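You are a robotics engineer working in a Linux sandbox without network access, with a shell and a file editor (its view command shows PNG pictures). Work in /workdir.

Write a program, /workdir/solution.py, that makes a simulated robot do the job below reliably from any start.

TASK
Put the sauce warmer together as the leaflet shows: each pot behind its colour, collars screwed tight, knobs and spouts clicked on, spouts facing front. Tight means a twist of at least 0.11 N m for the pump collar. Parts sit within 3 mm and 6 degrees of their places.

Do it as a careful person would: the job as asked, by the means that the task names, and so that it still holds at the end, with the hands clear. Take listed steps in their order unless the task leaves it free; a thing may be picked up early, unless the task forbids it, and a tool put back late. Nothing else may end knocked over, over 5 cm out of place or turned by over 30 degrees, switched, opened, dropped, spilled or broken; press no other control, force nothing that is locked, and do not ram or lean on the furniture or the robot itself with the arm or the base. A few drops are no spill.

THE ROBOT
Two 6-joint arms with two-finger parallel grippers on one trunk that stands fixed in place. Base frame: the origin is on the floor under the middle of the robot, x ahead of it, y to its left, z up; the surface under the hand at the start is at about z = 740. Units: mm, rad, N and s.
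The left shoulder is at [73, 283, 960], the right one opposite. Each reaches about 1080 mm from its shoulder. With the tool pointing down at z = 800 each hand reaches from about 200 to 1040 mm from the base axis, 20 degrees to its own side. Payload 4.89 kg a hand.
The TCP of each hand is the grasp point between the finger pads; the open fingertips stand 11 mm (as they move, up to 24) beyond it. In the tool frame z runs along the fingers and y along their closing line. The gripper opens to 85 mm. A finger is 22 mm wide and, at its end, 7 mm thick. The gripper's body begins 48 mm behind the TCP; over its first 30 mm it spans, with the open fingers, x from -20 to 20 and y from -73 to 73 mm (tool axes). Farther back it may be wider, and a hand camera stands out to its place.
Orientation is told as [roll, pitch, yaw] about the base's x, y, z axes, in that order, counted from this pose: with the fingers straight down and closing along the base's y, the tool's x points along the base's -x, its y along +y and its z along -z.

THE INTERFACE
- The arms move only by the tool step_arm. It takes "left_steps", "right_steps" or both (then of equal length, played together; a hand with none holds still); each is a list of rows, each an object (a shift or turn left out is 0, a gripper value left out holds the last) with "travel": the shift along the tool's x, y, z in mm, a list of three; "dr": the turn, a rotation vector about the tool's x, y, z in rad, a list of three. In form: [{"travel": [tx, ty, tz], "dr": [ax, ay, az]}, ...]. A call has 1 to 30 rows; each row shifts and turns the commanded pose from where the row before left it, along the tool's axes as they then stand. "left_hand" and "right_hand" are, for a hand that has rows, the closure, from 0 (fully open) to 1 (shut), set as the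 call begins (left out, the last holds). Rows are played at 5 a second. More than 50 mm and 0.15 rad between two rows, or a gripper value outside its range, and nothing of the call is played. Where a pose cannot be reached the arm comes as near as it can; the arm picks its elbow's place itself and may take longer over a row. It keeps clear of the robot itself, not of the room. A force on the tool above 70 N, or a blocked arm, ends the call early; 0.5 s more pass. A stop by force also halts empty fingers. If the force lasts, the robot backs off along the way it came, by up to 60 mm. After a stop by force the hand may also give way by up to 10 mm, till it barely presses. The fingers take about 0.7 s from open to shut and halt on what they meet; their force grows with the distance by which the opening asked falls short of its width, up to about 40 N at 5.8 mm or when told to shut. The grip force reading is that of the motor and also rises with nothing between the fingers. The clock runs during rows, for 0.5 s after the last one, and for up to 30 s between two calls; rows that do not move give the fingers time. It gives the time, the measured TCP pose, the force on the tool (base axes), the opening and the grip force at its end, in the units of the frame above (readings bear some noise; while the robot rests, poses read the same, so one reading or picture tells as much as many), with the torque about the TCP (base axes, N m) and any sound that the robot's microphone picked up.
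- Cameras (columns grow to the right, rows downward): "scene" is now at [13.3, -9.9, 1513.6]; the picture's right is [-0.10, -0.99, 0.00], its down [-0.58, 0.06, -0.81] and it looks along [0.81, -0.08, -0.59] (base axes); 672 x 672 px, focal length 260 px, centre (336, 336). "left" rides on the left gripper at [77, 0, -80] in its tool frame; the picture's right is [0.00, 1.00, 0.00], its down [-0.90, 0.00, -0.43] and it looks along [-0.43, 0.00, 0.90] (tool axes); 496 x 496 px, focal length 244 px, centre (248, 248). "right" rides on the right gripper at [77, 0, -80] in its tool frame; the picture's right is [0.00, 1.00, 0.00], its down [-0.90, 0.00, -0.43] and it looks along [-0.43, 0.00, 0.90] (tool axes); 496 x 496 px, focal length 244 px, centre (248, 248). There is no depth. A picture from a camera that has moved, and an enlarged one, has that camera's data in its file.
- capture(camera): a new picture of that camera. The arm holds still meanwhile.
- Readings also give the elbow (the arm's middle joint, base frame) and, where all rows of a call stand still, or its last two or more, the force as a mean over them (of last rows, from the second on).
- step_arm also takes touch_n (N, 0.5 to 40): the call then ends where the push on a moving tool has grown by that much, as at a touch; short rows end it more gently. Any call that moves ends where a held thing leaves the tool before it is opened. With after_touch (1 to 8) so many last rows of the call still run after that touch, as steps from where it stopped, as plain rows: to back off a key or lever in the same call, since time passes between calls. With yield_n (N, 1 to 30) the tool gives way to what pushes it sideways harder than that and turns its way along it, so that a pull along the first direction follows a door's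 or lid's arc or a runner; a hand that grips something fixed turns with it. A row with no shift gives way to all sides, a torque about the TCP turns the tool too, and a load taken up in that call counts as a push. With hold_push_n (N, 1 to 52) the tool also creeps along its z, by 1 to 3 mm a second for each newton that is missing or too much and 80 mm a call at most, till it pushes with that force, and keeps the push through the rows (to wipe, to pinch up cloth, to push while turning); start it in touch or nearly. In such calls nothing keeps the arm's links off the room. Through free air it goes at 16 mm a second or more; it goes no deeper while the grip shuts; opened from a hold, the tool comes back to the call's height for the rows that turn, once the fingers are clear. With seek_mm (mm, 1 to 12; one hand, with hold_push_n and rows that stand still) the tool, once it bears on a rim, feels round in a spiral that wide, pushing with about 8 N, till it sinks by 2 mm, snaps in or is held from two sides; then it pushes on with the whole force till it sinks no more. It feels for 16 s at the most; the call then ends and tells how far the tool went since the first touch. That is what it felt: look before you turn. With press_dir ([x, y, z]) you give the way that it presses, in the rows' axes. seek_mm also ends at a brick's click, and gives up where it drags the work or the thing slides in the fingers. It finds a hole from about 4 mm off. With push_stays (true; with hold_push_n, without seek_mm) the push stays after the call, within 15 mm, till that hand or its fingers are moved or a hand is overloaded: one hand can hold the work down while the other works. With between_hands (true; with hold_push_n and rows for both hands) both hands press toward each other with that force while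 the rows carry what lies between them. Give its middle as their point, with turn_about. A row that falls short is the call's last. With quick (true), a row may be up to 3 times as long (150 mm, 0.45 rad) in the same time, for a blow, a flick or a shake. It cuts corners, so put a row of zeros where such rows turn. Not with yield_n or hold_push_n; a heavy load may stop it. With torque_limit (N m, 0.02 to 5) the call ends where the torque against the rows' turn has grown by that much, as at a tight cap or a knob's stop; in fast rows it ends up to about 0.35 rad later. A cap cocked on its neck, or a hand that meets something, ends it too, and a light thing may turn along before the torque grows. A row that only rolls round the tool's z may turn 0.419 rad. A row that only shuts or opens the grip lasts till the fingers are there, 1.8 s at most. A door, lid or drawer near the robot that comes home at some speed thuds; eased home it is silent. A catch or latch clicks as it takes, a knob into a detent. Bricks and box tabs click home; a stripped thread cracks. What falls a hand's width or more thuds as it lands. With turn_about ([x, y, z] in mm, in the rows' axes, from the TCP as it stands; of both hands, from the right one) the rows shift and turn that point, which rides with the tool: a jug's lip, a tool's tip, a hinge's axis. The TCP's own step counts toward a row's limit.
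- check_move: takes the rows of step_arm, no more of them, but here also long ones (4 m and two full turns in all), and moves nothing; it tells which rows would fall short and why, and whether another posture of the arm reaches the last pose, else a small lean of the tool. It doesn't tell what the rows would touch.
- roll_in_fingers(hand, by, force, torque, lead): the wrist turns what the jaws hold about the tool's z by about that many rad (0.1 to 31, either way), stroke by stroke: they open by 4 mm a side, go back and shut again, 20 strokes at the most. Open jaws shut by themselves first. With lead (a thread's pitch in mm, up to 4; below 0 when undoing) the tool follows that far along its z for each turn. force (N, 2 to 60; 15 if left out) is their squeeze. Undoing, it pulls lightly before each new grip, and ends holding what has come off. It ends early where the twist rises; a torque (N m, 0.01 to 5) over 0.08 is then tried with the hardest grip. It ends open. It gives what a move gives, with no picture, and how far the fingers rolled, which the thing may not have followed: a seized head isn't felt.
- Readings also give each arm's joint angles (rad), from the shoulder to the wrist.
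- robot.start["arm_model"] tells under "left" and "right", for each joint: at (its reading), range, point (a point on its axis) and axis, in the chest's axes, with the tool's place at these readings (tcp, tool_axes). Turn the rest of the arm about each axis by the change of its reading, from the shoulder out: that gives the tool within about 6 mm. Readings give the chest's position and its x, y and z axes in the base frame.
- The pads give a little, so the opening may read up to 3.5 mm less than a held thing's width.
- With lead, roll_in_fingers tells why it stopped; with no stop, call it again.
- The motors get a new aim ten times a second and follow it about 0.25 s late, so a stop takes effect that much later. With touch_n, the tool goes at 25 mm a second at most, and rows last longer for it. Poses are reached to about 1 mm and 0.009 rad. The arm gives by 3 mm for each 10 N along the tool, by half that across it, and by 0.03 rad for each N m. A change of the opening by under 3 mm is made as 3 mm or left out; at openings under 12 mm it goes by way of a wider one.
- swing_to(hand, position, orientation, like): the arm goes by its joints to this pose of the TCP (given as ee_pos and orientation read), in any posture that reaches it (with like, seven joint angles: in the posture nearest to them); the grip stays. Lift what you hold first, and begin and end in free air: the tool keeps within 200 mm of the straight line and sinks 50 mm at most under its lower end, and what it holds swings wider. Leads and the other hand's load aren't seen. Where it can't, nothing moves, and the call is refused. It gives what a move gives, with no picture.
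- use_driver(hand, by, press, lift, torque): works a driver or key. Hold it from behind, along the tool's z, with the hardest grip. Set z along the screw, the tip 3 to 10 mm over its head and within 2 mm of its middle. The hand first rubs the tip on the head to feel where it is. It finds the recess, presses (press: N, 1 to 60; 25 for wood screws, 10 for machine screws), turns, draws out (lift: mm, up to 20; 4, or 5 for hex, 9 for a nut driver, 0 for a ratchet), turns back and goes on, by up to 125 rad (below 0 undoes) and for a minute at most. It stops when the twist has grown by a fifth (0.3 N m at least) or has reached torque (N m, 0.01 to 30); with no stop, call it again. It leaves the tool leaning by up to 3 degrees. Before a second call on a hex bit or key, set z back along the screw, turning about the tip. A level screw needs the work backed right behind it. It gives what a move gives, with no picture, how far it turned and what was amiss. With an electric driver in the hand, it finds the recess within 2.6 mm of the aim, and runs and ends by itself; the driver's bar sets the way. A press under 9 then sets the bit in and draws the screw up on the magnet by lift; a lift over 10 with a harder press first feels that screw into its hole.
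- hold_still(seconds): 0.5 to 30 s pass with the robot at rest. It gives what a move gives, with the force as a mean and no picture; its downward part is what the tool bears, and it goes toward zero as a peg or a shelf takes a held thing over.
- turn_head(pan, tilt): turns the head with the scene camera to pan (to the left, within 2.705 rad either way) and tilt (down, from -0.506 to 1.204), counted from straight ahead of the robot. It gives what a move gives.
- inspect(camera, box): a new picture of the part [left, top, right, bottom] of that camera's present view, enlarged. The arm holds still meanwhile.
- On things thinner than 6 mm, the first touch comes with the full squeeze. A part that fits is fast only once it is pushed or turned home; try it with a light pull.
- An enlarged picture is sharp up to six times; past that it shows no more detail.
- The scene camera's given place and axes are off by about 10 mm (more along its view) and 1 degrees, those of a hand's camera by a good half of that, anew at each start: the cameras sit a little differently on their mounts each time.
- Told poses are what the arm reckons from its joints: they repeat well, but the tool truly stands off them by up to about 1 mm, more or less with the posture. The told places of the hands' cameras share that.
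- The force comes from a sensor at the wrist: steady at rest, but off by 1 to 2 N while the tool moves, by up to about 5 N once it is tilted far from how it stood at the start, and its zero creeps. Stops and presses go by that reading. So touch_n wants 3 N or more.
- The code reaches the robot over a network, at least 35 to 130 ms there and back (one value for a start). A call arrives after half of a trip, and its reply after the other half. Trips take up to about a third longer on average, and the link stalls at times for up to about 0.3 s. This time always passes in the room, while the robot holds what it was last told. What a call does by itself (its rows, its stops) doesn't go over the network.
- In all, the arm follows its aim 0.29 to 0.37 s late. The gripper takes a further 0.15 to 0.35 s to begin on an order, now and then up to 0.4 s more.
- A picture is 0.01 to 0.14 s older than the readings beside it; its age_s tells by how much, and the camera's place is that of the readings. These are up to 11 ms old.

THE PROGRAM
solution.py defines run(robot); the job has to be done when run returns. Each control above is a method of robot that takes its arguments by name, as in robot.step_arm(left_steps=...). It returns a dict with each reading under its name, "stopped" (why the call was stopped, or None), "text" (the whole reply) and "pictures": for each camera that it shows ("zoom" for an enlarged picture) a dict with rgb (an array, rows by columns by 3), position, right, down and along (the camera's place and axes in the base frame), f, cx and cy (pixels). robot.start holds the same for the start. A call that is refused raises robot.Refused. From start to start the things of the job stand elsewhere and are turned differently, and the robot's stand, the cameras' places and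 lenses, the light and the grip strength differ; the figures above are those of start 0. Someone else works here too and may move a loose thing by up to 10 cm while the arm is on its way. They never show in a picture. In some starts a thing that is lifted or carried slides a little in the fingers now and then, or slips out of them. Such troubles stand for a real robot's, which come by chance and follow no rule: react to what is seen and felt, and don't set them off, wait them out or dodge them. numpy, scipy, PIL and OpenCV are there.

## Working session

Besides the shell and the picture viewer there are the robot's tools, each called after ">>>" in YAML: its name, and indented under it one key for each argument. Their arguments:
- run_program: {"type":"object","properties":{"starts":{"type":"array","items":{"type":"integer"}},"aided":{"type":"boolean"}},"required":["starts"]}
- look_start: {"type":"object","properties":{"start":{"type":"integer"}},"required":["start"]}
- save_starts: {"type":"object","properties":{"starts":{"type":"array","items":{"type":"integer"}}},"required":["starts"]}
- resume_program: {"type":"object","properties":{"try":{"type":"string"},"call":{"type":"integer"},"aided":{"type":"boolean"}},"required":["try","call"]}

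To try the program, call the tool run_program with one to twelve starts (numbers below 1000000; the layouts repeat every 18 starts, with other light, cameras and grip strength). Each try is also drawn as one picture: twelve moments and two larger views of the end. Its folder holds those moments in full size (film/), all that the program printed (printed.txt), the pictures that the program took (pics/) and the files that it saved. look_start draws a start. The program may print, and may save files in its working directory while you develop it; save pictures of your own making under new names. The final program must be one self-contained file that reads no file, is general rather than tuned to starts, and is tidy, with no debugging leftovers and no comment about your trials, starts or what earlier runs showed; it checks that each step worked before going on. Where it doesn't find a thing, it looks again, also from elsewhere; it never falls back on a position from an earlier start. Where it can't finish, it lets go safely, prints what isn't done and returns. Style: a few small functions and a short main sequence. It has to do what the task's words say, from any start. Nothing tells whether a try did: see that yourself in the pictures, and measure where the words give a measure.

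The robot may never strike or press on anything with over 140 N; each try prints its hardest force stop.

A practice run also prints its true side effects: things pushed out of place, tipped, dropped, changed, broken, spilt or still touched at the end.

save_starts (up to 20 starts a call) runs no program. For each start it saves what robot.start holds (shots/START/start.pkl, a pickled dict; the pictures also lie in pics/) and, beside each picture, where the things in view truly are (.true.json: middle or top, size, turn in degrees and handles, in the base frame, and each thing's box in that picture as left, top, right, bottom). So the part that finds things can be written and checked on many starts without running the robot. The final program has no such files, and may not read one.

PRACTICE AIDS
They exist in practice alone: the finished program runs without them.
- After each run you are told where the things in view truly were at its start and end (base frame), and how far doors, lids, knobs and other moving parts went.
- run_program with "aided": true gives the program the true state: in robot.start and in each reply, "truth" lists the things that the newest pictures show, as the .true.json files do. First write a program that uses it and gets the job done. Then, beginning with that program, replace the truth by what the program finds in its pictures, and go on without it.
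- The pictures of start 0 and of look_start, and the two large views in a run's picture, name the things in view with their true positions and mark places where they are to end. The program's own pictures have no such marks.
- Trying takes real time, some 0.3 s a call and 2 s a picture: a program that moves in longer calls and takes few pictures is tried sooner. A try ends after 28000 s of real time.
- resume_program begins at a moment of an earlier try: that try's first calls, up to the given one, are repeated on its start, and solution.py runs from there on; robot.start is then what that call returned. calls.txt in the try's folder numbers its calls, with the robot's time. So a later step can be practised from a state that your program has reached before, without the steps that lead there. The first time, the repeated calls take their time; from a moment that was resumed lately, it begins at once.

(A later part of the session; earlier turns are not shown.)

```bash
cd /workdir; cat src/a_head.py src/b_shapes.py src/c_vision.py
```

```text
"""Puts the sauce warmer together: pots, pump bodies, springs, plungers, collars, spouts, knobs."""
from contextlib import suppress
from dataclasses import dataclass, field, replace
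from functools import cached_property, lru_cache
from itertools import combinations_with_replacement, permutations, product

import cv2
import numpy as np
from scipy.spatial.distance import cdist
from scipy.spatial.transform import Rotation

TABLE = 740.0
CRUISE = TABLE + 135    # whatever travels stays above this
HOVER = 35              # a part waits so far above its place while the hand looks
SURE = 0.38             # least sureness for a thing found by a search
GOOD = 0.55             # least share of an outline that has to lie on edges
UP = np.array([0.0, 0.0, 1.0])


class Trouble(Exception):
    """A step did not work."""


# ---------------------------------------------------------------- poses (4 x 4 matrices)

def frame(position=(0, 0, 0), turn=(0, 0, 0)):
    pose = np.eye(4)
    pose[:3, :3] = Rotation.from_rotvec(turn).as_matrix()
    pose[:3, 3] = position
    return pose


def upright(x, y, z=TABLE, yaw=0.0):
    return frame((x, y, z), (0, 0, yaw))


def apply(pose, points):
    return np.asarray(points, float) @ pose[:3, :3].T + pose[:3, 3]


def inv(pose):
    return np.linalg.inv(pose)


def shifted(pose, by):
    return frame(by) @ pose


def attitude(pose):
    return shifted(pose, -pose[:3, 3])


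def raised(pose, by):
    return shifted(pose, by * UP)


def spun(pose, centre, angle):
    """The pose turned about the vertical through centre."""
    return upright(*centre[:2], 0, angle) @ upright(-centre[0], -centre[1], 0) @ pose


def yaw_of(pose):
    return np.arctan2(pose[1, 0] - pose[0, 1], pose[0, 0] + pose[1, 1])


def lean_of(pose):
    return np.arccos(np.clip(pose[2, 2], -1, 1))


def turn_of(pose):
    return Rotation.from_matrix(pose[:3, :3]).as_rotvec()


def apart(a, b):
    """Distance on the level between two poses."""
    return np.hypot(*(a[:2, 3] - b[:2, 3]))


def wrap(angle):
    return (angle + np.pi) % (2 * np.pi) - np.pi


def first(pair):
    return pair[0]


def unit(v):
    return v / np.maximum(np.linalg.norm(v, axis=-1, keepdims=True), 1e-9)



# ---------------------------------------------------------------- shapes (mm, foot at the origin, front toward -x)

@dataclass(eq=False)
class Shape:
    """Solids, which hide and obstruct, and the edges that show in a picture."""
    name: str
    middle: tuple = (0, 0, 0)
    step: float = 2.0                            # spacing of the points on its edges
    yaws: tuple = (0,)                           # turns under which it is looked for
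    drums: list = field(default_factory=list)    # x, y, radius, low, high
    boxes: list = field(default_factory=list)    # low corner, high corner
    lines: list = field(default_factory=list)    # sharp edges
    tubes: list = field(default_factory=list)    # axis, radius
    grain: list = field(default_factory=list)    # edges that are only roughly in place

    def drum(self, radius, low, high, x=0.0, bevel=0.0):
        self.drums.append((x, 0, radius - bevel, low, high))
        self.tubes.append(([(x, 0, low), (x, 0, high - bevel)], radius))
        return self.edges(circle(radius, low, x), circle(radius - bevel, high, x))

    def edges(self, *lines):
        self.lines += lines
        return self

    @cached_property
    def solids(self):
        """Points on the surface of each solid."""
        drums = [np.vstack([circle(radius, z, x, y)[::4] for z in spaced(low, high, 12)])
                 for x, y, radius, low, high in self.drums]
        return drums + [np.array([p for p in product(*map(spaced, low, high)) if np.isclose(p, [low, high]).any()])
                        for low, high in self.boxes]

    @cached_property
    def cloud(self):
        return np.vstack(self.solids)

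    @lru_cache
    def sampled(self, step, rough):
        """Points and directions along the edges, and along the axes of the tubes."""
        axes = [resample(line, step)[0] for line, _ in self.tubes]
        return ([resample(line, step) for line in self.lines + self.grain * rough],
                [(line, unit(np.gradient(line, axis=0))) for line in axes])

    @cached_property
    def attitudes(self):
        """All the ways in which it may lie."""
        turns = [(yaw, lean, roll) for lean in ANY[:13] for roll in (ANY[::2] if self is SPOUT else (0,))
                 for yaw in np.linspace(0, 2 * np.pi, int(24 * np.sin(lean)) + 1, endpoint=False)]
        return [self.lying(frame(turn=turn)) for turn in Rotation.from_euler("ZYZ", turns).as_rotvec()]

    def lying(self, pose):
        """The pose's attitude, with the shape's middle over the origin and its lowest point at its level."""
        cloud = apply(pose, self.cloud)
        return shifted(pose, -np.r_[cloud.mean(0)[:2], cloud[:, 2].min()])


def spaced(low, high, most=8):
    return np.linspace(low, high, min(int(np.ceil((high - low) / most)), 14) + 1)


def circle(radius, z, x=0.0, y=0.0, arc=(0, 2 * np.pi)):
    angles = np.linspace(*arc, 145)
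    return np.c_[x + radius * np.cos(angles), y + radius * np.sin(angles), np.full(145, z)]


def helix(radius, turns, heights):
    at = np.arange(0, turns[-1], 1 / 24)
    return np.c_[radius * np.cos(2 * np.pi * at), radius * np.sin(2 * np.pi * at), np.interp(at, turns, heights)]


def panel(low, high):
    """The rectangle that spans y between two opposite corners."""
    return [low, (low[0], high[1], low[2]), high, (high[0], low[1], high[2]), low]


def resample(line, step):
    """Evenly spaced points on a line of points, and the line's direction at each."""
    line = np.asarray(line, float)
    legs = np.diff(line, axis=0)
    ends = np.r_[0, np.cumsum(np.linalg.norm(legs, axis=1))]
    count = max(2, int(ends[-1] / step))
    at = (np.arange(count) + 0.5) * ends[-1] / count
    leg = np.searchsorted(ends, at) - 1
    tangents = unit(legs[leg])
    return line[leg] + (at - ends[leg])[:, None] * tangents, tangents


WELLS, PEGS, NIPPLE = (60.0, -60.0), (52.0, -52.0), -34.0
ASKEW, ANY = tuple(np.linspace(-0.56, 0.56, 15)), tuple(np.arange(24) * np.pi / 12)
HOUSING = Shape("housing", (0, 0, 60), 3, ASKEW, boxes=[((-68.6, -124, 0), (68, 124, 76.7))]).edges(
    *(line for y in WELLS for line in (circle(48.15, 80, y=y), circle(46, 76.7, y=y, arc=(-1.3, 1.3)),
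                                       panel((-68.7, y - 44.9, 30.2), (-68.7, y + 44.9, 61.3)))))
POT = Shape("pot", (0, 0, 90), 3, drums=[(0, 0, 43, 0, 100)], tubes=[([(0, 0, 10), (0, 0, 100)], 44.9)]).edges(
    circle(44.9, 100), circle(41.55, 100), circle(42.5, 0))
BODY = Shape("pump body", (0, 0, 105), 2, drums=[(0, 0, 40, 86, 94)],
             tubes=[([(NIPPLE, 0, 20), (NIPPLE, 0, 86)], 4)]).edges(circle(11.3, 122))
BODY.drum(24, 0, 4).drum(14, 4, 86).drum(48, 94, 99).drum(14, 99, 122, bevel=1).drum(5, 99, 114, NIPPLE, 1.2)
OUTLET = Shape("outlet", step=1.5, drums=list(BODY.drums)).drum(5, 99, 114, NIPPLE, 1.2)
SPRING = Shape("spring", (0, 0, 55), 2.5, grain=[circle(9.5, z) for z in range(7, 66, 6)]).drum(9.4, 0.8, 69.2)
SPRING.edges(circle(7.9, 69.2))
COILS = Shape("coils", (0, 0, 55), 2.5, drums=[(0, 0, 8, 0, 66)], tubes=[(helix(8.6, (0, 1, 12, 13), (0.8, 2.4, 67.6, 69.2)), 0.85)])
PLUNGER = Shape("plunger", (0, 0, 65), 1.5).drum(9.85, 0, 28).drum(5, 28, 85, bevel=1.2)
COLLAR = Shape("collar", (0, 0, 10), 1.5).drum(19.1, 0, 16).edges(circle(15.6, 0), *[circle(5.45, 16)] * 2)
SPOUT = Shape("spout", (0, 0, 15), 1.5, boxes=[((-52, -3, 33), (0, 3, 39))],
              tubes=[([(0, 0, 24), (0, 0, 28), (-2.5, 0, 33.7), (-8, 0, 36), (-46, 0, 36), (-52, 0, 33.5), (-55.5, 0, 25)], 4.4)]
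              ).drum(8.95, 0, 20)
KNOB = Shape("knob", (0, 0, 16), 1.5, drums=[(0, 0, 11, 23, 25.3)]).drum(10.85, 0, 14).drum(17, 14, 23).edges(circle(6.7, 0))
BLOCK = Shape("draining block", (0, 0, 24), 3, ASKEW,
              boxes=[((-22, -75, 0), (22, 75, 24))] + [((-22, y - 4, 24), (-16, y + 4, 55)) for y in PEGS],
              drums=[(0, y, 4.5, 24, 36) for y in PEGS]).edges(
    panel((-22.1, -75.1, 24), (22.1, 75.1, 24)), circle(10.75, 24), [(-22, -75, 1), (-22, 75, 1)])
LEAFLET = Shape("leaflet", (75, 0, 130), 8, ASKEW[4:11],
                boxes=[((15 * i, -210, 0), (200, 210, 26.5 * (i + 1))) for i in range(10)]).edges(
    panel((0, -210, 1), (149, 210, 264)))


def fingertip(width):
    """How far the fingertips stand beyond the TCP at this opening."""
    return np.sqrt(57.15 ** 2 - (width / 2 - 5.5) ** 2) - 32.8


@lru_cache
def hand_shape(least, most, whole=True):
    """The hand, or its fingers alone, in the tool frame, with the room taken between two openings."""
    end = fingertip(least)
    boxes = [((-20, -73, -90), (20, 73, -48)), ((58, -35, -130), (100, 35, -82)), ((-55, -40, -240), (40, 40, -88))] * whole
    for half, thick, back, front in ((11, 7, end - 6, end), (11, 14, end - 40, end - 6), (18, 26, -48, end - 40)):
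        near, far = least / 2, most / 2 + thick
        boxes += [((-half, near, back), (half, far, front)), ((-half, -far, back), (half, -near, front))]
    return Shape("hand", boxes=boxes)


@dataclass(eq=False)
class Thing:
    shape: Shape
    pose: np.ndarray
    clicked: bool = False

    @property
    def cloud(self):
        return apply(self.pose, self.shape.cloud)

    @property
    def place(self):
        return self.pose[:3, 3]

    @property
    def middle(self):
        return self.cloud.mean(0)
# ---------------------------------------------------------------- seeing

class View:
    """A picture, the pose of its camera, the point looked at, and the things that may hide others in it."""

    def __init__(self, picture, camera, focus, blockers=()):
        self.camera, self.focus, self.blockers = camera, focus, list(blockers)
        self.f = picture["f"]
        self.centre = np.array([picture["cx"], picture["cy"]]) - 0.5
        self.rgb = picture["rgb"].astype(np.float32)
        self.image = cv2.GaussianBlur(np.sqrt(self.rgb + 10), (0, 0), 0.8)

    @property
    def eye(self):
        return self.camera[:3, 3]

    def project(self, points):
        local = (points - self.eye) @ self.camera[:3, :3]
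        return self.centre + self.f * local[..., :2] / np.maximum(local[..., 2:], 1)

    def cells(self, points, shifts):
        """Rows and columns of the points under each of the shifts; outside the picture, those of its border."""
        still, moved = ((a @ self.camera[:3, :3]).T.astype(np.float32) for a in (points - self.eye, shifts))
        x, y, z = still[:, None] + moved[:, :, None]
        scale = self.f / z.clip(1)
        return [(a * scale + float(c + 0.5)).astype(np.int32).clip(0, len(self.rgb) - 1) for a, c in zip((y, x), self.centre[::-1])]

    def scale(self, points):
        """Pixels for each mm at these points."""
        return self.f / np.maximum((points - self.eye) @ self.camera[:3, 2], 1)

    def shows(self, pixels, margin=3):
        return ((pixels > margin) & (pixels < np.array(self.rgb.shape[1::-1]) - margin)).all(-1)

    def normals(self, points, tangents):
        along = unit(self.project(points + 0.05 * tangents) - self.project(points))
        return along[..., ::-1] * [1, -1]


def told_camera(picture):
    axes = np.array([picture[key] for key in ("right", "down", "along")]).T
    return frame(picture["position"], Rotation.from_matrix(axes).as_rotvec())


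def sample(image, pixels):
    pixels = pixels.astype(np.float32)
    return cv2.remap(image, pixels[..., 0], pixels[..., 1], cv2.INTER_LINEAR, borderMode=cv2.BORDER_REPLICATE)


def hidden(shape, eye, points):
    """Which points the shape's solids hide from the eye (all in the shape's frame)."""
    rays = eye - points
    rays = np.where(np.abs(rays) < 1e-6, 1e-6, rays)
    result = np.zeros(len(points), bool)
    for x, y, radius, low, high in shape.drums:
        offset, flat = points[:, :2] - (x, y), (rays[:, :2] ** 2).sum(1)
        middle = -(offset * rays[:, :2]).sum(1) / flat
        half = np.sqrt(np.maximum(middle ** 2 - ((offset ** 2).sum(1) - (radius - 0.3) ** 2) / flat, 0))
        ends = (np.array([[low + 0.3], [high - 0.3]]) - points[:, 2]) / rays[:, 2]
        result |= (np.maximum(middle - half, ends.min(0)).clip(0) < np.minimum(middle + half, ends.max(0)).clip(None, 1))
    for low, high in shape.boxes:
        ends = (np.array([np.add(low, 0.3), np.subtract(high, 0.3)])[:, None] - points) / rays
        result |= ends.min(0).max(1).clip(0) < ends.max(0).min(1).clip(None, 1)
    return result


def outline(view, shape, pose, sparse=False):
    """Points on the edges that the shape turns to the camera, and their directions."""
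    eye, step = apply(inv(pose), view.eye), shape.step * (2.5 if sparse else 1)
    curves, axes = (list(part) for part in shape.sampled(step, sparse))
    for (line, along), (_, radius) in zip(axes, shape.tubes):
        side = np.cross(along, eye - line)
        near = radius / np.linalg.norm(side, axis=1, keepdims=True).clip(radius)
        curves += [resample(line + radius * (near * unit(np.cross(side, along)) + way * np.sqrt(1 - near ** 2) * unit(side)), step)
                   for way in (1, -1)]
    points, tangents = map(np.concatenate, zip(*curves))
    seen = ~hidden(shape, eye, points)
    return apply(pose, points[seen]), tangents[seen] @ pose[:3, :3].T


def visible_edges(view, shape, pose, sparse=False):
    points, tangents = outline(view, shape, pose, sparse)
    seen = view.shows(view.project(points))
    for other in view.blockers:
        seen &= ~hidden(other.shape, apply(inv(other.pose), view.eye), apply(inv(other.pose), points))
    return points[seen], tangents[seen]


def match_edges(view, shape, pose, reach):
    """For each outline point: the way to the picture's edge (mm, within reach), its normal and its weight."""
    points, tangents = visible_edges(view, shape, pose)
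    if len(points) < 12:
        return points[:0], points[:0], np.zeros(0), np.zeros(0)
    pixels, normals, scale = view.project(points), view.normals(points, tangents), view.scale(points)
    span = max(3, int(np.ceil(reach * np.median(scale))))
    offsets = np.arange(-span - 2, span + 3)
    across = pixels[:, None] + offsets[:, None] * normals[:, None]
    along = normals[:, None, ::-1] * [1, -1] * max(3, 0.8 * shape.step * np.median(scale))
    profile = np.mean([sample(view.image, across + k * along) for k in np.linspace(-1, 1, 7)], 0)
    slope = np.linalg.norm(profile[:, 2:] - profile[:, :-2], axis=2)
    before, peak, after = slope[:, :-2], slope[:, 1:-1], slope[:, 2:]
    strength = peak / (peak + 0.35) * ((peak >= before) & (peak >= after))
    best = (strength * np.exp(-0.7 * (offsets[2:-2] / span) ** 2)).argmax(1)
    before, peak, after, strength = (a[np.arange(len(best)), best] for a in (before, peak, after, strength))
    gap = best - span + np.clip(0.5 * (after - before) / np.maximum(2 * peak - before - after, 1e-6), -0.5, 0.5)
    ways = unit(np.cross(tangents, points - view.eye))
    gain = ((view.project(points + 0.1 * ways) - pixels) * normals).sum(1) * 10
    return points, ways, gap / gain, strength ** 2


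def fit(views, shape, guess, slack, reach=3.0, mount_slack=None):
    """Fits the shape's outline to the pictures. slack says how far the pose may be from the guess (three
    shifts and three turns); with mount_slack the camera's mounting is fitted too.
    Returns the share of the outline that lies on edges, and the pose."""
    if shape is SPRING and views[-1].scale(guess[:3, 3]) > 2.5:
        quality, pose = max((fit(views, COILS, guess @ frame(turn=yaw * UP), slack, reach) for yaw in ANY[::3]), key=first)
        return quality, pose @ frame(turn=-yaw_of(inv(guess) @ pose) * UP)
    pivot = frame(apply(guess, shape.middle))
    prior = 1 / np.square(np.r_[slack, np.full(6, 1e-9) if mount_slack is None else mount_slack] + 1e-9)
    cameras, change, pose = [view.camera for view in views], np.zeros(12), guess
    finest = np.median([1.2 / view.scale(pivot[:3, 3]) for view in views]).clip(0.25)
    for reach in np.r_[np.geomspace(max(reach, 2 * finest), 2 * finest, 7), 2 * finest]:
        rows, gaps, weights = [], [], []
        for view in views:
            points, ways, gap, weight = match_edges(view, shape, pose, reach)
            own = [ways, np.cross(points - apply(pose, shape.middle), ways)]
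            mount = [-a @ view.camera[:3, :3] for a in (ways, np.cross(points - view.eye, ways))]
            rows.append(np.hstack(own + mount))
            gaps.append(gap)
            weights.append(weight)
        rows, gaps, weights = np.vstack(rows), np.concatenate(gaps), np.concatenate(weights)
        if not len(gaps):
            return 0.0, guess
        step = np.zeros(12)
        for width in (reach, reach / 2, reach / 3):
            trust = weights / (1 + ((gaps - rows @ step) / width) ** 2) ** 2 / (4 * finest * reach)
            step = np.linalg.solve(rows.T * trust @ rows + np.diag(prior), rows.T @ (trust * gaps) - prior * change)
        change += step
        pose = pivot @ frame(change[:3], change[3:6]) @ inv(pivot) @ guess
        for view, camera in zip(views, cameras):
            view.camera = camera @ frame(change[6:9], change[9:])
    return float(np.mean((np.abs(gaps - rows @ step) < 1.2 * finest) & (weights > 0.1))), pose


@lru_cache(4)
def edge_evidence(view, blur):
    """For eight directions: how surely an edge with that normal lies within blur mm."""
    gx, gy = (cv2.Sobel(view.image, cv2.CV_32F, *order) / 4 for order in ((1, 0), (0, 1)))
    xx, yy, xy = (cv2.GaussianBlur((a * b).sum(2), (0, 0), 0.7) for a, b in ((gx, gx), (gy, gy), (gx, gy)))
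    power = xx + yy + 1e-6
    disc = cv2.getStructuringElement(cv2.MORPH_ELLIPSE, (2 * int(np.ceil(blur * view.scale(view.focus))) + 1,) * 2)
    agreement = [((xx - yy) * np.cos(a) + 2 * xy * np.sin(a)) / power for a in np.arange(8) * np.pi / 4]
    maps = np.array([cv2.dilate((power / (power + 0.3) * a.clip(0) ** 3).astype(np.float32), disc) for a in agreement])
    maps[:, [0, -1]] = maps[:, :, [0, -1]] = 0
    return maps - 0.4 * np.roll(maps, 4, axis=0)


def support(view, points, tangents, shifts, blur):
    """How surely the picture has an edge along each bit of an outline (columns), under each shift (rows)."""
    normals = view.normals(points, tangents)
    channel = np.round(np.arctan2(normals[:, 1], normals[:, 0]) * 8 / np.pi).astype(int) % 8
    return edge_evidence(view, blur)[(channel, *view.cells(points, shifts))]


def shown(views, thing, blur):
    """The support for each bit of the thing's outline that the pictures can show."""
    bits = []
    for view in views:
        points, tangents = visible_edges(view, thing.shape, thing.pose, sparse=True)
        once = np.unique(view.project(points) // (4 * view.scale(view.focus)), axis=0, return_index=True)[1]
        bits.append(support(view, points[once], tangents[once], np.zeros((1, 3)), blur)[0])
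    return np.concatenate(bits)


def search(views, shape, centre, half, attitudes, levels=None):
    """The likeliest poses of the shape within half of centre, each with its score.
    levels gives, for points on the table, the points over them at which the shape may be."""
    grid, thinning = (4, 20) if levels else (1.3 * shape.step, 3)
    count = np.ceil(half / 60)
    patch = half / count
    square = np.array([(x, y, 0) for x, y in product(np.arange(-patch, patch, grid), repeat=2)])
    hits = []
    for dx, dy in product((2 * np.arange(count) + 1) * patch - half, repeat=2):
        middle = centre + (dx, dy, 0)
        shifts = levels(middle + square) - middle if levels else square
        for pose in (shifted(turned, middle) for turned in attitudes):
            bits = [support(view, *outline(view, shape, pose, sparse=True), shifts, grid / 2) for view in views]
            scores = np.hstack(bits).mean(1)
            hits += [(scores[i], shifted(pose, shifts[i])) for i in np.argsort(-scores)[:60:thinning]]
    return sorted(hits, key=first, reverse=True)


def distinct(hits, distance):
    """The (score, pose) pairs from the best down, without those near a better one."""
    kept = []
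    for score, pose in sorted(hits, key=first, reverse=True)[:300]:
        if all(apart(pose, other) > distance for _, other in kept):
            kept.append((score, pose))
    return kept


def settle(views, shape, guess, reach=3.0, loose=1.0):
    """Fits a resting thing; loose says how far its height and lean may be off the guess."""
    return fit(views, shape, guess, (6, 6, min(loose, 6), 0.01 * loose, 0.01 * loose, 0.2), reach)


def orient(view, pose):
    """The pump body's pose, turned to where the picture shows its outlet nipple."""
    def support(turned):
        _, _, gaps, weights = match_edges(view, OUTLET, turned, 1.0)
        return np.sum(np.sqrt(weights) * np.exp(-gaps ** 2))

    return max((pose @ frame(turn=yaw * UP) for yaw in np.arange(0, 2 * np.pi, 0.035)), key=support)


def spot(view, shape, centre, half):
    """Upright things of this shape near centre, the surest first, each with its sureness."""
    hits = []
    for score, pose in distinct(search([view], shape, centre, half, [frame(turn=yaw * UP) for yaw in shape.yaws]), 15)[:4]:
        quality, pose = settle([view], shape, pose, loose=0)
        hits.append((score * quality, pose))
    return distinct(hits, 15)


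def colour_at(view, points):
    return np.log(np.median(sample(view.rgb, view.project(points)[None])[0], 0) + 5)


class Camera:
    """Takes enlarged pictures; its owner keeps camera (its pose) up to date."""

    def __init__(self, robot, name, picture):
        self.robot, self.name, self.picture = robot, name, picture

    def look(self, points, blockers=(), margin=8):
        whole, size = View(self.picture, self.camera, points.mean(0)), len(self.picture["rgb"])
        pixels, margin = whole.project(points), margin * whole.scale(whole.focus)
        low, high = (pixels.min(0) - margin).clip(0, size), (pixels.max(0) + margin).clip(0, size)
        side = int(np.clip(max(high - low), size / 10, size))
        left, top = (int(edge) for edge in ((low + high - side) / 2).clip(0, size - side))
        reply = self.robot.inspect(camera=self.name, box=[left, top, left + side, top + side])
        return View(reply["pictures"]["zoom"], self.camera, whole.focus, blockers)


class Head(Camera):
    def __init__(self, robot):
        robot.turn_head(pan=0.1, tilt=0.72)
        super().__init__(robot, "scene", robot.capture(camera="scene")["pictures"]["scene"])
        self.camera = told_camera(self.picture)
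```

```bash
cd /workdir; cat src/d_arm.py src/e_plan.py
```

```text
# ---------------------------------------------------------------- the arms

def tool_pose(tips, yaw, tilt, width):
    """The tool with its fingertips at tips, closing on the level and leaning forward by tilt."""
    return frame(tips, yaw * UP) @ frame(turn=(0, np.pi - tilt, 0)) @ frame((0, 0, -fingertip(width)))


def facing(pose):
    """The tool's yaw."""
    return np.arctan2(-pose[0, 1], pose[1, 1])


def between(start, end, stride):
    """Poses from start (left out) to end; the tool turns by way of facing forward."""
    swing = facing(end) - facing(start)
    swing = swing if abs(wrap(swing)) > 0.5 else wrap(swing)
    rest = turn_of(inv(start) @ upright(0, 0, 0, -swing) @ end)
    shift = end[:3, 3] - start[:3, 3]
    count = int(max(np.linalg.norm(shift) / stride, (abs(swing) + np.linalg.norm(rest)) / 0.14)) + 1
    return [shifted(spun(start @ frame(turn=rest * s), start[:3, 3], swing * s), shift * s)
            for s in np.arange(1, count + 1) / count]


class Arm(Camera):
    def __init__(self, robot, side):
        super().__init__(robot, side, robot.start["pictures"][side])
        self.sign = 1 if side == "left" else -1
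        self.shoulder = np.array([60, 420 * self.sign, 960])
        self.home = tool_pose((380, 600 * self.sign, 1030), 0, 0, 0)
        self.held, self.hold, self.plan, self.heard = None, None, None, ""
        self.bias = np.zeros(3)    # where the tool truly is, from where the arm reckons it
        self.note(robot.start)
        self.mount = inv(self.pose) @ told_camera(self.picture)

    def note(self, reply):
        turn = Rotation.from_euler("xyz", reply[self.name + "_orientation"]).as_rotvec()
        self.pose = frame(reply[self.name + "_ee_pos"] + self.bias, turn) @ frame(turn=(0, np.pi, 0))
        self.opening = int(reply[self.name + "_opening"])
        self.push, self.twist = reply[self.name + "_contact_force"][2], reply[self.name + "_moment"][2]
        self.heard += reply["text"]
        if self.held:
            self.held.pose = self.pose @ self.hold

    @property
    def camera(self):
        return self.pose @ self.mount

    @property
    def fingers(self):
        return Thing(hand_shape(self.opening, self.opening + 1, False), self.pose)

    def heading(self, point):
        return np.arctan2(*(point - self.shoulder)[1::-1])

    def slack(self, pose):
        """By how many mm the arm could still stretch at this tool pose; below 0 it is out of reach."""
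        along = pose[:3, 2]
        wrist = pose[:3, 3] - 242 * along - self.shoulder
        plane = np.arctan2(wrist[1], wrist[0]) + self.sign * np.arcsin(min(1, 134 / np.hypot(*wrist[:2])))
        ahead = np.array([np.cos(plane), np.sin(plane), 0])
        link = unit(np.cross(along, np.cross(UP, ahead)))
        roll = np.arctan2(np.cross(link, pose[:3, 0]) @ along, -link @ pose[:3, 0])
        if abs(roll) > 2.85 or abs(facing(pose)) > 2.85:
            return -1
        return 806 - np.hypot((wrist - 100 * link) @ ahead, wrist[2] - 100 * link[2])

    def play(self, rows, **options):
        """Plays the rows and tells whether they were stopped."""
        for row in range(0, len(rows), 30):
            try:
                reply = self.robot.step_arm(**{self.name + "_steps": rows[row:row + 30]}, **options)
            except self.robot.Refused as refusal:
                raise Trouble(f"a move was refused ({refusal})") from None
            self.note(reply)
            if reply["stopped"]:
                return True
        return False

    def move(self, *goals, stride=40, **options):
        """Goes straight from goal to goal and tells whether it was stopped."""
        rows, at = [], self.pose
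        for goal in goals:
            for pose in between(at, goal, stride):
                step = inv(at) @ pose
                rows.append({"travel": step[:3, 3].round(1).tolist(), "dr": turn_of(step).tolist()})
                at = at @ frame(rows[-1]["travel"], rows[-1]["dr"])
        return self.play(rows + [{}], **options)

    def go(self, *goals, stride=40):
        """Moves through free air."""
        stopped, miss = self.move(*goals, stride=stride), inv(self.pose) @ goals[-1]
        self.check_grip()
        if stopped or np.linalg.norm(miss[:3, 3]) > 12 or np.linalg.norm(turn_of(miss)) > 0.06:
            raise Trouble("the arm did not get where it was sent")

    def feel(self, goal, force=4):
        """Moves slowly until the goal or a touch, and tells whether it touched."""
        return self.move(goal, stride=3, touch_n=force)

    def press(self, force, way=0.0):
        """Pushes down until the force is reached; way is how far the work may sink meanwhile."""
        self.move(raised(self.pose, -way - 0.65 * force), stride=1.5, touch_n=force)

    def seek(self):
        """Feels round for the opening on whose rim the held part bears."""
        self.play([{}] * 3, hold_push_n=8, seek_mm=4, press_dir=(-self.pose[2, :3]).tolist())

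    def ease(self):
        """Takes the push off."""
        if self.push > 3:
            self.move(raised(self.pose, 0.5 * self.push), stride=4)

    def grip(self, width):
        self.play([{}], **{self.name + "_hand": float(np.clip(1 - width / 85, 0, 1))})

    def take(self, thing):
        self.held, self.hold = thing, inv(self.pose) @ thing.pose

    def check_grip(self):
        if self.held and not -3.5 < self.opening - self.plan.step.width < 9:
            raise Trouble(f"the fingers do not hold the {self.held.shape.name}")

    def release(self, width):
        self.ease()
        self.held = None
        self.grip(width)

    def carrying(self, pose):
        """The tool pose that brings the held thing to this pose."""
        return pose @ inv(self.hold)


# ---------------------------------------------------------------- planning

class Relief:
    """The heights of the things on the table, each widened by a margin."""
    CORNER, SIZE = np.array([100, -1000]), (2000, 1300)

    def __init__(self, things, margin, above=0.0):
        self.heights = np.full(self.SIZE, TABLE + above, np.float32)
        solids = [apply(thing.pose, solid) for thing in things for solid in thing.shape.solids]
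        for solid in sorted(solids, key=lambda points: points[:, 2].max()):
            hull, top = cv2.convexHull(np.round(solid[:, :2] - self.CORNER).astype(np.int32)), solid[:, 2].max() + above
            cv2.fillConvexPoly(self.heights, hull, top)
            cv2.polylines(self.heights, [hull], True, top, 2 * margin)

    def headroom(self, points):
        x, y = np.round(points[:, :2] - self.CORNER).astype(int).clip(0, np.array(self.SIZE[::-1]) - 1).T
        return points[:, 2] - self.heights[y, x]


class Room:
    """Judges tool poses among these things; the hand has to come near those that are close."""

    def __init__(self, things, close):
        self.tight = Relief(things, 2, 1)
        self.wide = Relief([thing for thing in things if thing not in close], 16)

    def cost(self, arm, pose, hand, rise):
        """What speaks against this pose and the rise from it; infinite if it cannot be taken."""
        tilt = np.pi - lean_of(pose)
        if tilt > 1.25:
            return np.inf
        points, slack = apply(pose, hand.cloud), min(arm.slack(pose), arm.slack(raised(pose, rise)))
        if slack < 0 or self.tight.headroom(points).min() < 0:
            return np.inf
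        crowding = np.sqrt(np.mean(self.wide.headroom(points) < 10))
        sideways = abs(wrap(facing(pose) - arm.heading(pose[:3, 3])))
        return 4 * crowding + max(0, 1 - slack / 30) + 0.12 * sideways + 0.5 * tilt


def clash(step, grasp, way=UP):
    """Whether the hand, coming to this grasp against the way, would run into the part (all in the part's frame)."""
    hand, tool = hand_shape(step.width + 2, step.gape + 4), shifted(grasp, -1.5 * way)
    return (hidden(step.shape, 1e4 * way, apply(tool, hand.cloud)).any()
            or hidden(hand, apply(inv(tool), -1e4 * way), apply(inv(tool), step.shape.cloud)).any())


def route(arm, goal, things):
    """Poses that lead up, over all things and down to the goal."""
    relief = Relief([thing for thing in things if thing is not arm.held], 25)
    cloud = hand_shape(arm.opening, arm.opening).cloud
    if arm.held:
        cloud = np.vstack([cloud, apply(arm.hold, arm.held.shape.cloud)])
    line = [arm.pose] + between(arm.pose, goal, 38)
    ways = []
    for bow in (0, 50, 100, 160):
        way = [shifted(pose, (-bow * np.sin(np.pi * i / (len(line) - 1)), 0, 0)) for i, pose in enumerate(line)]
        need = np.array([pose[2, 3] + max(18 - relief.headroom(points).min(), CRUISE - points[:, 2].min())
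                         for pose in way for points in [apply(pose, cloud)]])
        level = np.minimum(np.maximum.accumulate(need), np.maximum.accumulate(need[::-1])[::-1])
        level = np.maximum(level, np.linspace(max(level[0], arm.pose[2, 3]), max(level[-1], goal[2, 3]), len(way)))
        way = [raised(pose, z - pose[2, 3]) for pose, z in zip(way, level)]
        ways.append((min(-8, *map(arm.slack, way[1:])), way))
    slack, way = max(ways, key=first)
    if slack < -25:
        raise Trouble("there is no clear way for the arm")
    return [way[0], *way, way[-1], goal]


@dataclass
class Step:
    """How one kind of part is held and where it goes."""
    shape: Shape
    width: float         # between the pads
    gape: float          # opening before and after
    low: float           # lowest point of the fingers above the part's foot
    into: Shape          # the part that takes it
    mouth: tuple         # where they first meet, on that part
    depth: float         # how far the hand then brings it down
    push: float          # N
    sinks: float = 0.0   # how much further down it ends
    aside: float = 0.0   # of the grip from the part's axis

    def grasp(self, yaw, tilt, side=1):
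        """The tool pose in the part's frame."""
        tips = (10 * np.tan(tilt) * bool(self.aside), side * self.aside, self.low + 11 * np.sin(tilt))
        return upright(0, 0, 0, yaw) @ tool_pose(tips, 0, tilt, self.width)


STEPS = {step.shape: step for step in (
    Step(POT, 4, 28, 75, HOUSING, (0, 0, 80), 68, 10, aside=43),
    Step(BODY, 28, 42, 101.5, POT, (0, 0, 100), 94, 14),
    Step(SPRING, 19, 40, 52, BODY, (0, 0, 122), 49, 0, sinks=69),
    Step(PLUNGER, 10, 34, 58, BODY, (0, 0, 122), 48, 5),
    Step(COLLAR, 38, 54, 3, PLUNGER, (0, 0, 85), 43, 6, sinks=6),
    Step(SPOUT, 9, 28, 24.5, BODY, (NIPPLE, 0, 114), 15, 32),
    Step(KNOB, 34, 52, 6, PLUNGER, (0, 0, 85), 12, 25))}
TILTS = (0, 0.12, 0.25, 0.38, 0.5, 0.62, 0.75)


@dataclass
class Plan:
    cost: float
    arm: Arm
    part: Thing
    step: Step
    grasp: np.ndarray    # the tool in the part's frame
    way: np.ndarray      # from where the hand comes
    spin: float = None   # by how much the part arrives turned from its goal; None if it is only to be set down


def plan_transfer(arms, things, part, goal, close):
    """The best way to bring a part that stands more or less upright to the goal."""
    step, others = STEPS[part.shape], [thing for thing in things if thing is not part]
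    there, here = Room(others, close), Room(others, ())
    rise = max(step.depth + HOVER, CRUISE - goal[2, 3])
    opened, opening = hand_shape(step.gape, step.gape), hand_shape(step.width, step.gape)
    yaws = np.array((0, np.pi) if part.shape is SPOUT else ANY)
    spins = wrap(yaws - yaws[:, None])
    turning = {BODY: 2 + abs(spins), SPOUT: np.inf}.get(part.shape, 0.03 * abs(spins))
    plans = []
    for arm, tilt, side in product(arms, TILTS, (1, -1)[:1 + bool(step.aside)]):
        grasps = [step.grasp(yaw, tilt, side) for yaw in yaws]
        picks = [np.inf if lean_of(part.pose) > 0.6 or (part.shape is BODY and clash(step, grasp))
                 else here.cost(arm, part.pose @ grasp, opened, CRUISE - part.place[2]) for grasp in grasps]
        puts = [there.cost(arm, goal @ grasp, opening, rise) for grasp in grasps]
        costs = np.add.outer(picks, puts) + np.where(abs(spins) < 0.01, 0, turning)
        pick, put = np.unravel_index(costs.argmin(), costs.shape)
        plans.append(Plan(costs[pick, put], arm, part, step, grasps[pick], part.pose[:3, 2], spins[pick, put]))
    return min(plans, key=lambda plan: plan.cost)


def lengthwise_grips(part):
    """The usual grips of a part, each with its flaw and the way from which the hand comes."""
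    step = STEPS[part.shape]
    for yaw, tilt, side in product((0, np.pi) if part.shape is SPOUT else ANY, TILTS, (1, -1)[:1 + bool(step.aside)]):
        if part.shape is POT or lean_of(part.pose) < 0.6:
            yield 0, step, step.grasp(yaw, tilt, side), part.pose[:3, 2]


def crosswise_grips(part):
    """The same for grips across the round pieces of a part, however it lies."""
    for (line, radius), play in product((tube for tube in part.shape.tubes if 4 < tube[1] < 20), (20, 8)):
        step = replace(STEPS[part.shape], width=2 * radius, gape=2 * radius + play)
        points, tangents = resample(line, 4.9)
        for point, along in zip(apply(part.pose, points), tangents @ part.pose[:3, :3].T):
            yaws = np.arctan2(along[1], along[0]) + np.array(ANY[::3 if abs(along[2]) > 0.98 else 12])
            for yaw, tilt, bite, side in product(yaws, np.arange(-1.2, 1.3, 0.15), (8, 5, 3), (1, -1)):
                pose = tool_pose(point, yaw, tilt, step.width) @ frame((side * (11 - bite), 0, bite))
                yield 4 / bite + 12 / play + np.linalg.norm(point - part.middle) / 60, step, inv(part.pose) @ pose, UP


def free_grips(arms, room, part):
    """Plans for taking the part in any way; chance has a small say, so that a grip that has failed is not kept to."""
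    for flaw, step, grasp, way in (*lengthwise_grips(part), *crosswise_grips(part)):
        hand = hand_shape(step.gape, step.gape)
        for arm in arms:
            cost = room.cost(arm, part.pose @ grasp, hand, CRUISE - TABLE)
            if np.isfinite(cost) and (part.shape is POT or not clash(step, grasp, way @ part.pose[:3, :3])):
                yield Plan(cost + flaw + np.random.uniform(0, 0.2), arm, part, step, grasp, way)


def plan_rest(plan, room, rests):
    """The best of these (drawback, pose) pairs for setting the part down with the plan's grasp, with its cost."""
    hand = hand_shape(plan.step.width, plan.step.gape)
    return min([(np.inf, None)] + [(drawback + room.cost(plan.arm, pose @ plan.grasp, hand, CRUISE - TABLE), pose)
                                   for drawback, pose in rests], key=first)


def plan_rescue(arms, room, part, rests):
    """The best grip for bringing a part to one of these rests."""
    least, best = np.inf, None
    for plan in sorted(free_grips(arms, room, part), key=lambda plan: plan.cost):
        better = [rest for rest in rests if plan.cost + rest[0] < least]
        least, best = min((least, best), (plan.cost + plan_rest(plan, room, better)[0], plan), key=first)
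    if best is None:
        raise Trouble(f"no hand can take the {part.shape.name}")
    return best


def plan_stroke(arms, things, close, part, low, by):
    """The arm, its grasp and the angle for turning a seated part as far toward by as one stroke can."""
    step = replace(STEPS[part.shape], low=low)
    room = Room([thing for thing in things if thing is not part], close)
    hand, pace = hand_shape(step.gape, step.gape), 0.2 * np.sign(by)
    strokes = []
    for arm, tilt in product(arms, TILTS[:5]):
        grasps = [step.grasp(arm.heading(part.place) + pace * i - yaw_of(part.pose), tilt) for i in range(-13, 14)]
        costs = np.array([room.cost(arm, part.pose @ grasp, hand, 75) for grasp in grasps] + [np.inf])
        for i, grasp in enumerate(grasps):
            angle = min(abs(by), 0.2 * (np.isinf(costs[i:]).argmax() - 1))
            if angle > 0 and not (part.shape is BODY and clash(step, grasp)):
                cost = costs[i:i + int(angle / 0.2) + 1].mean() + 3 * tilt - 1.5 * np.log(angle)
                strokes.append((cost, arm, grasp, angle * np.sign(by)))
    if not strokes:
        raise Trouble(f"there is no room to turn the {part.shape.name}")
    return min(strokes, key=first)[1:]
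```

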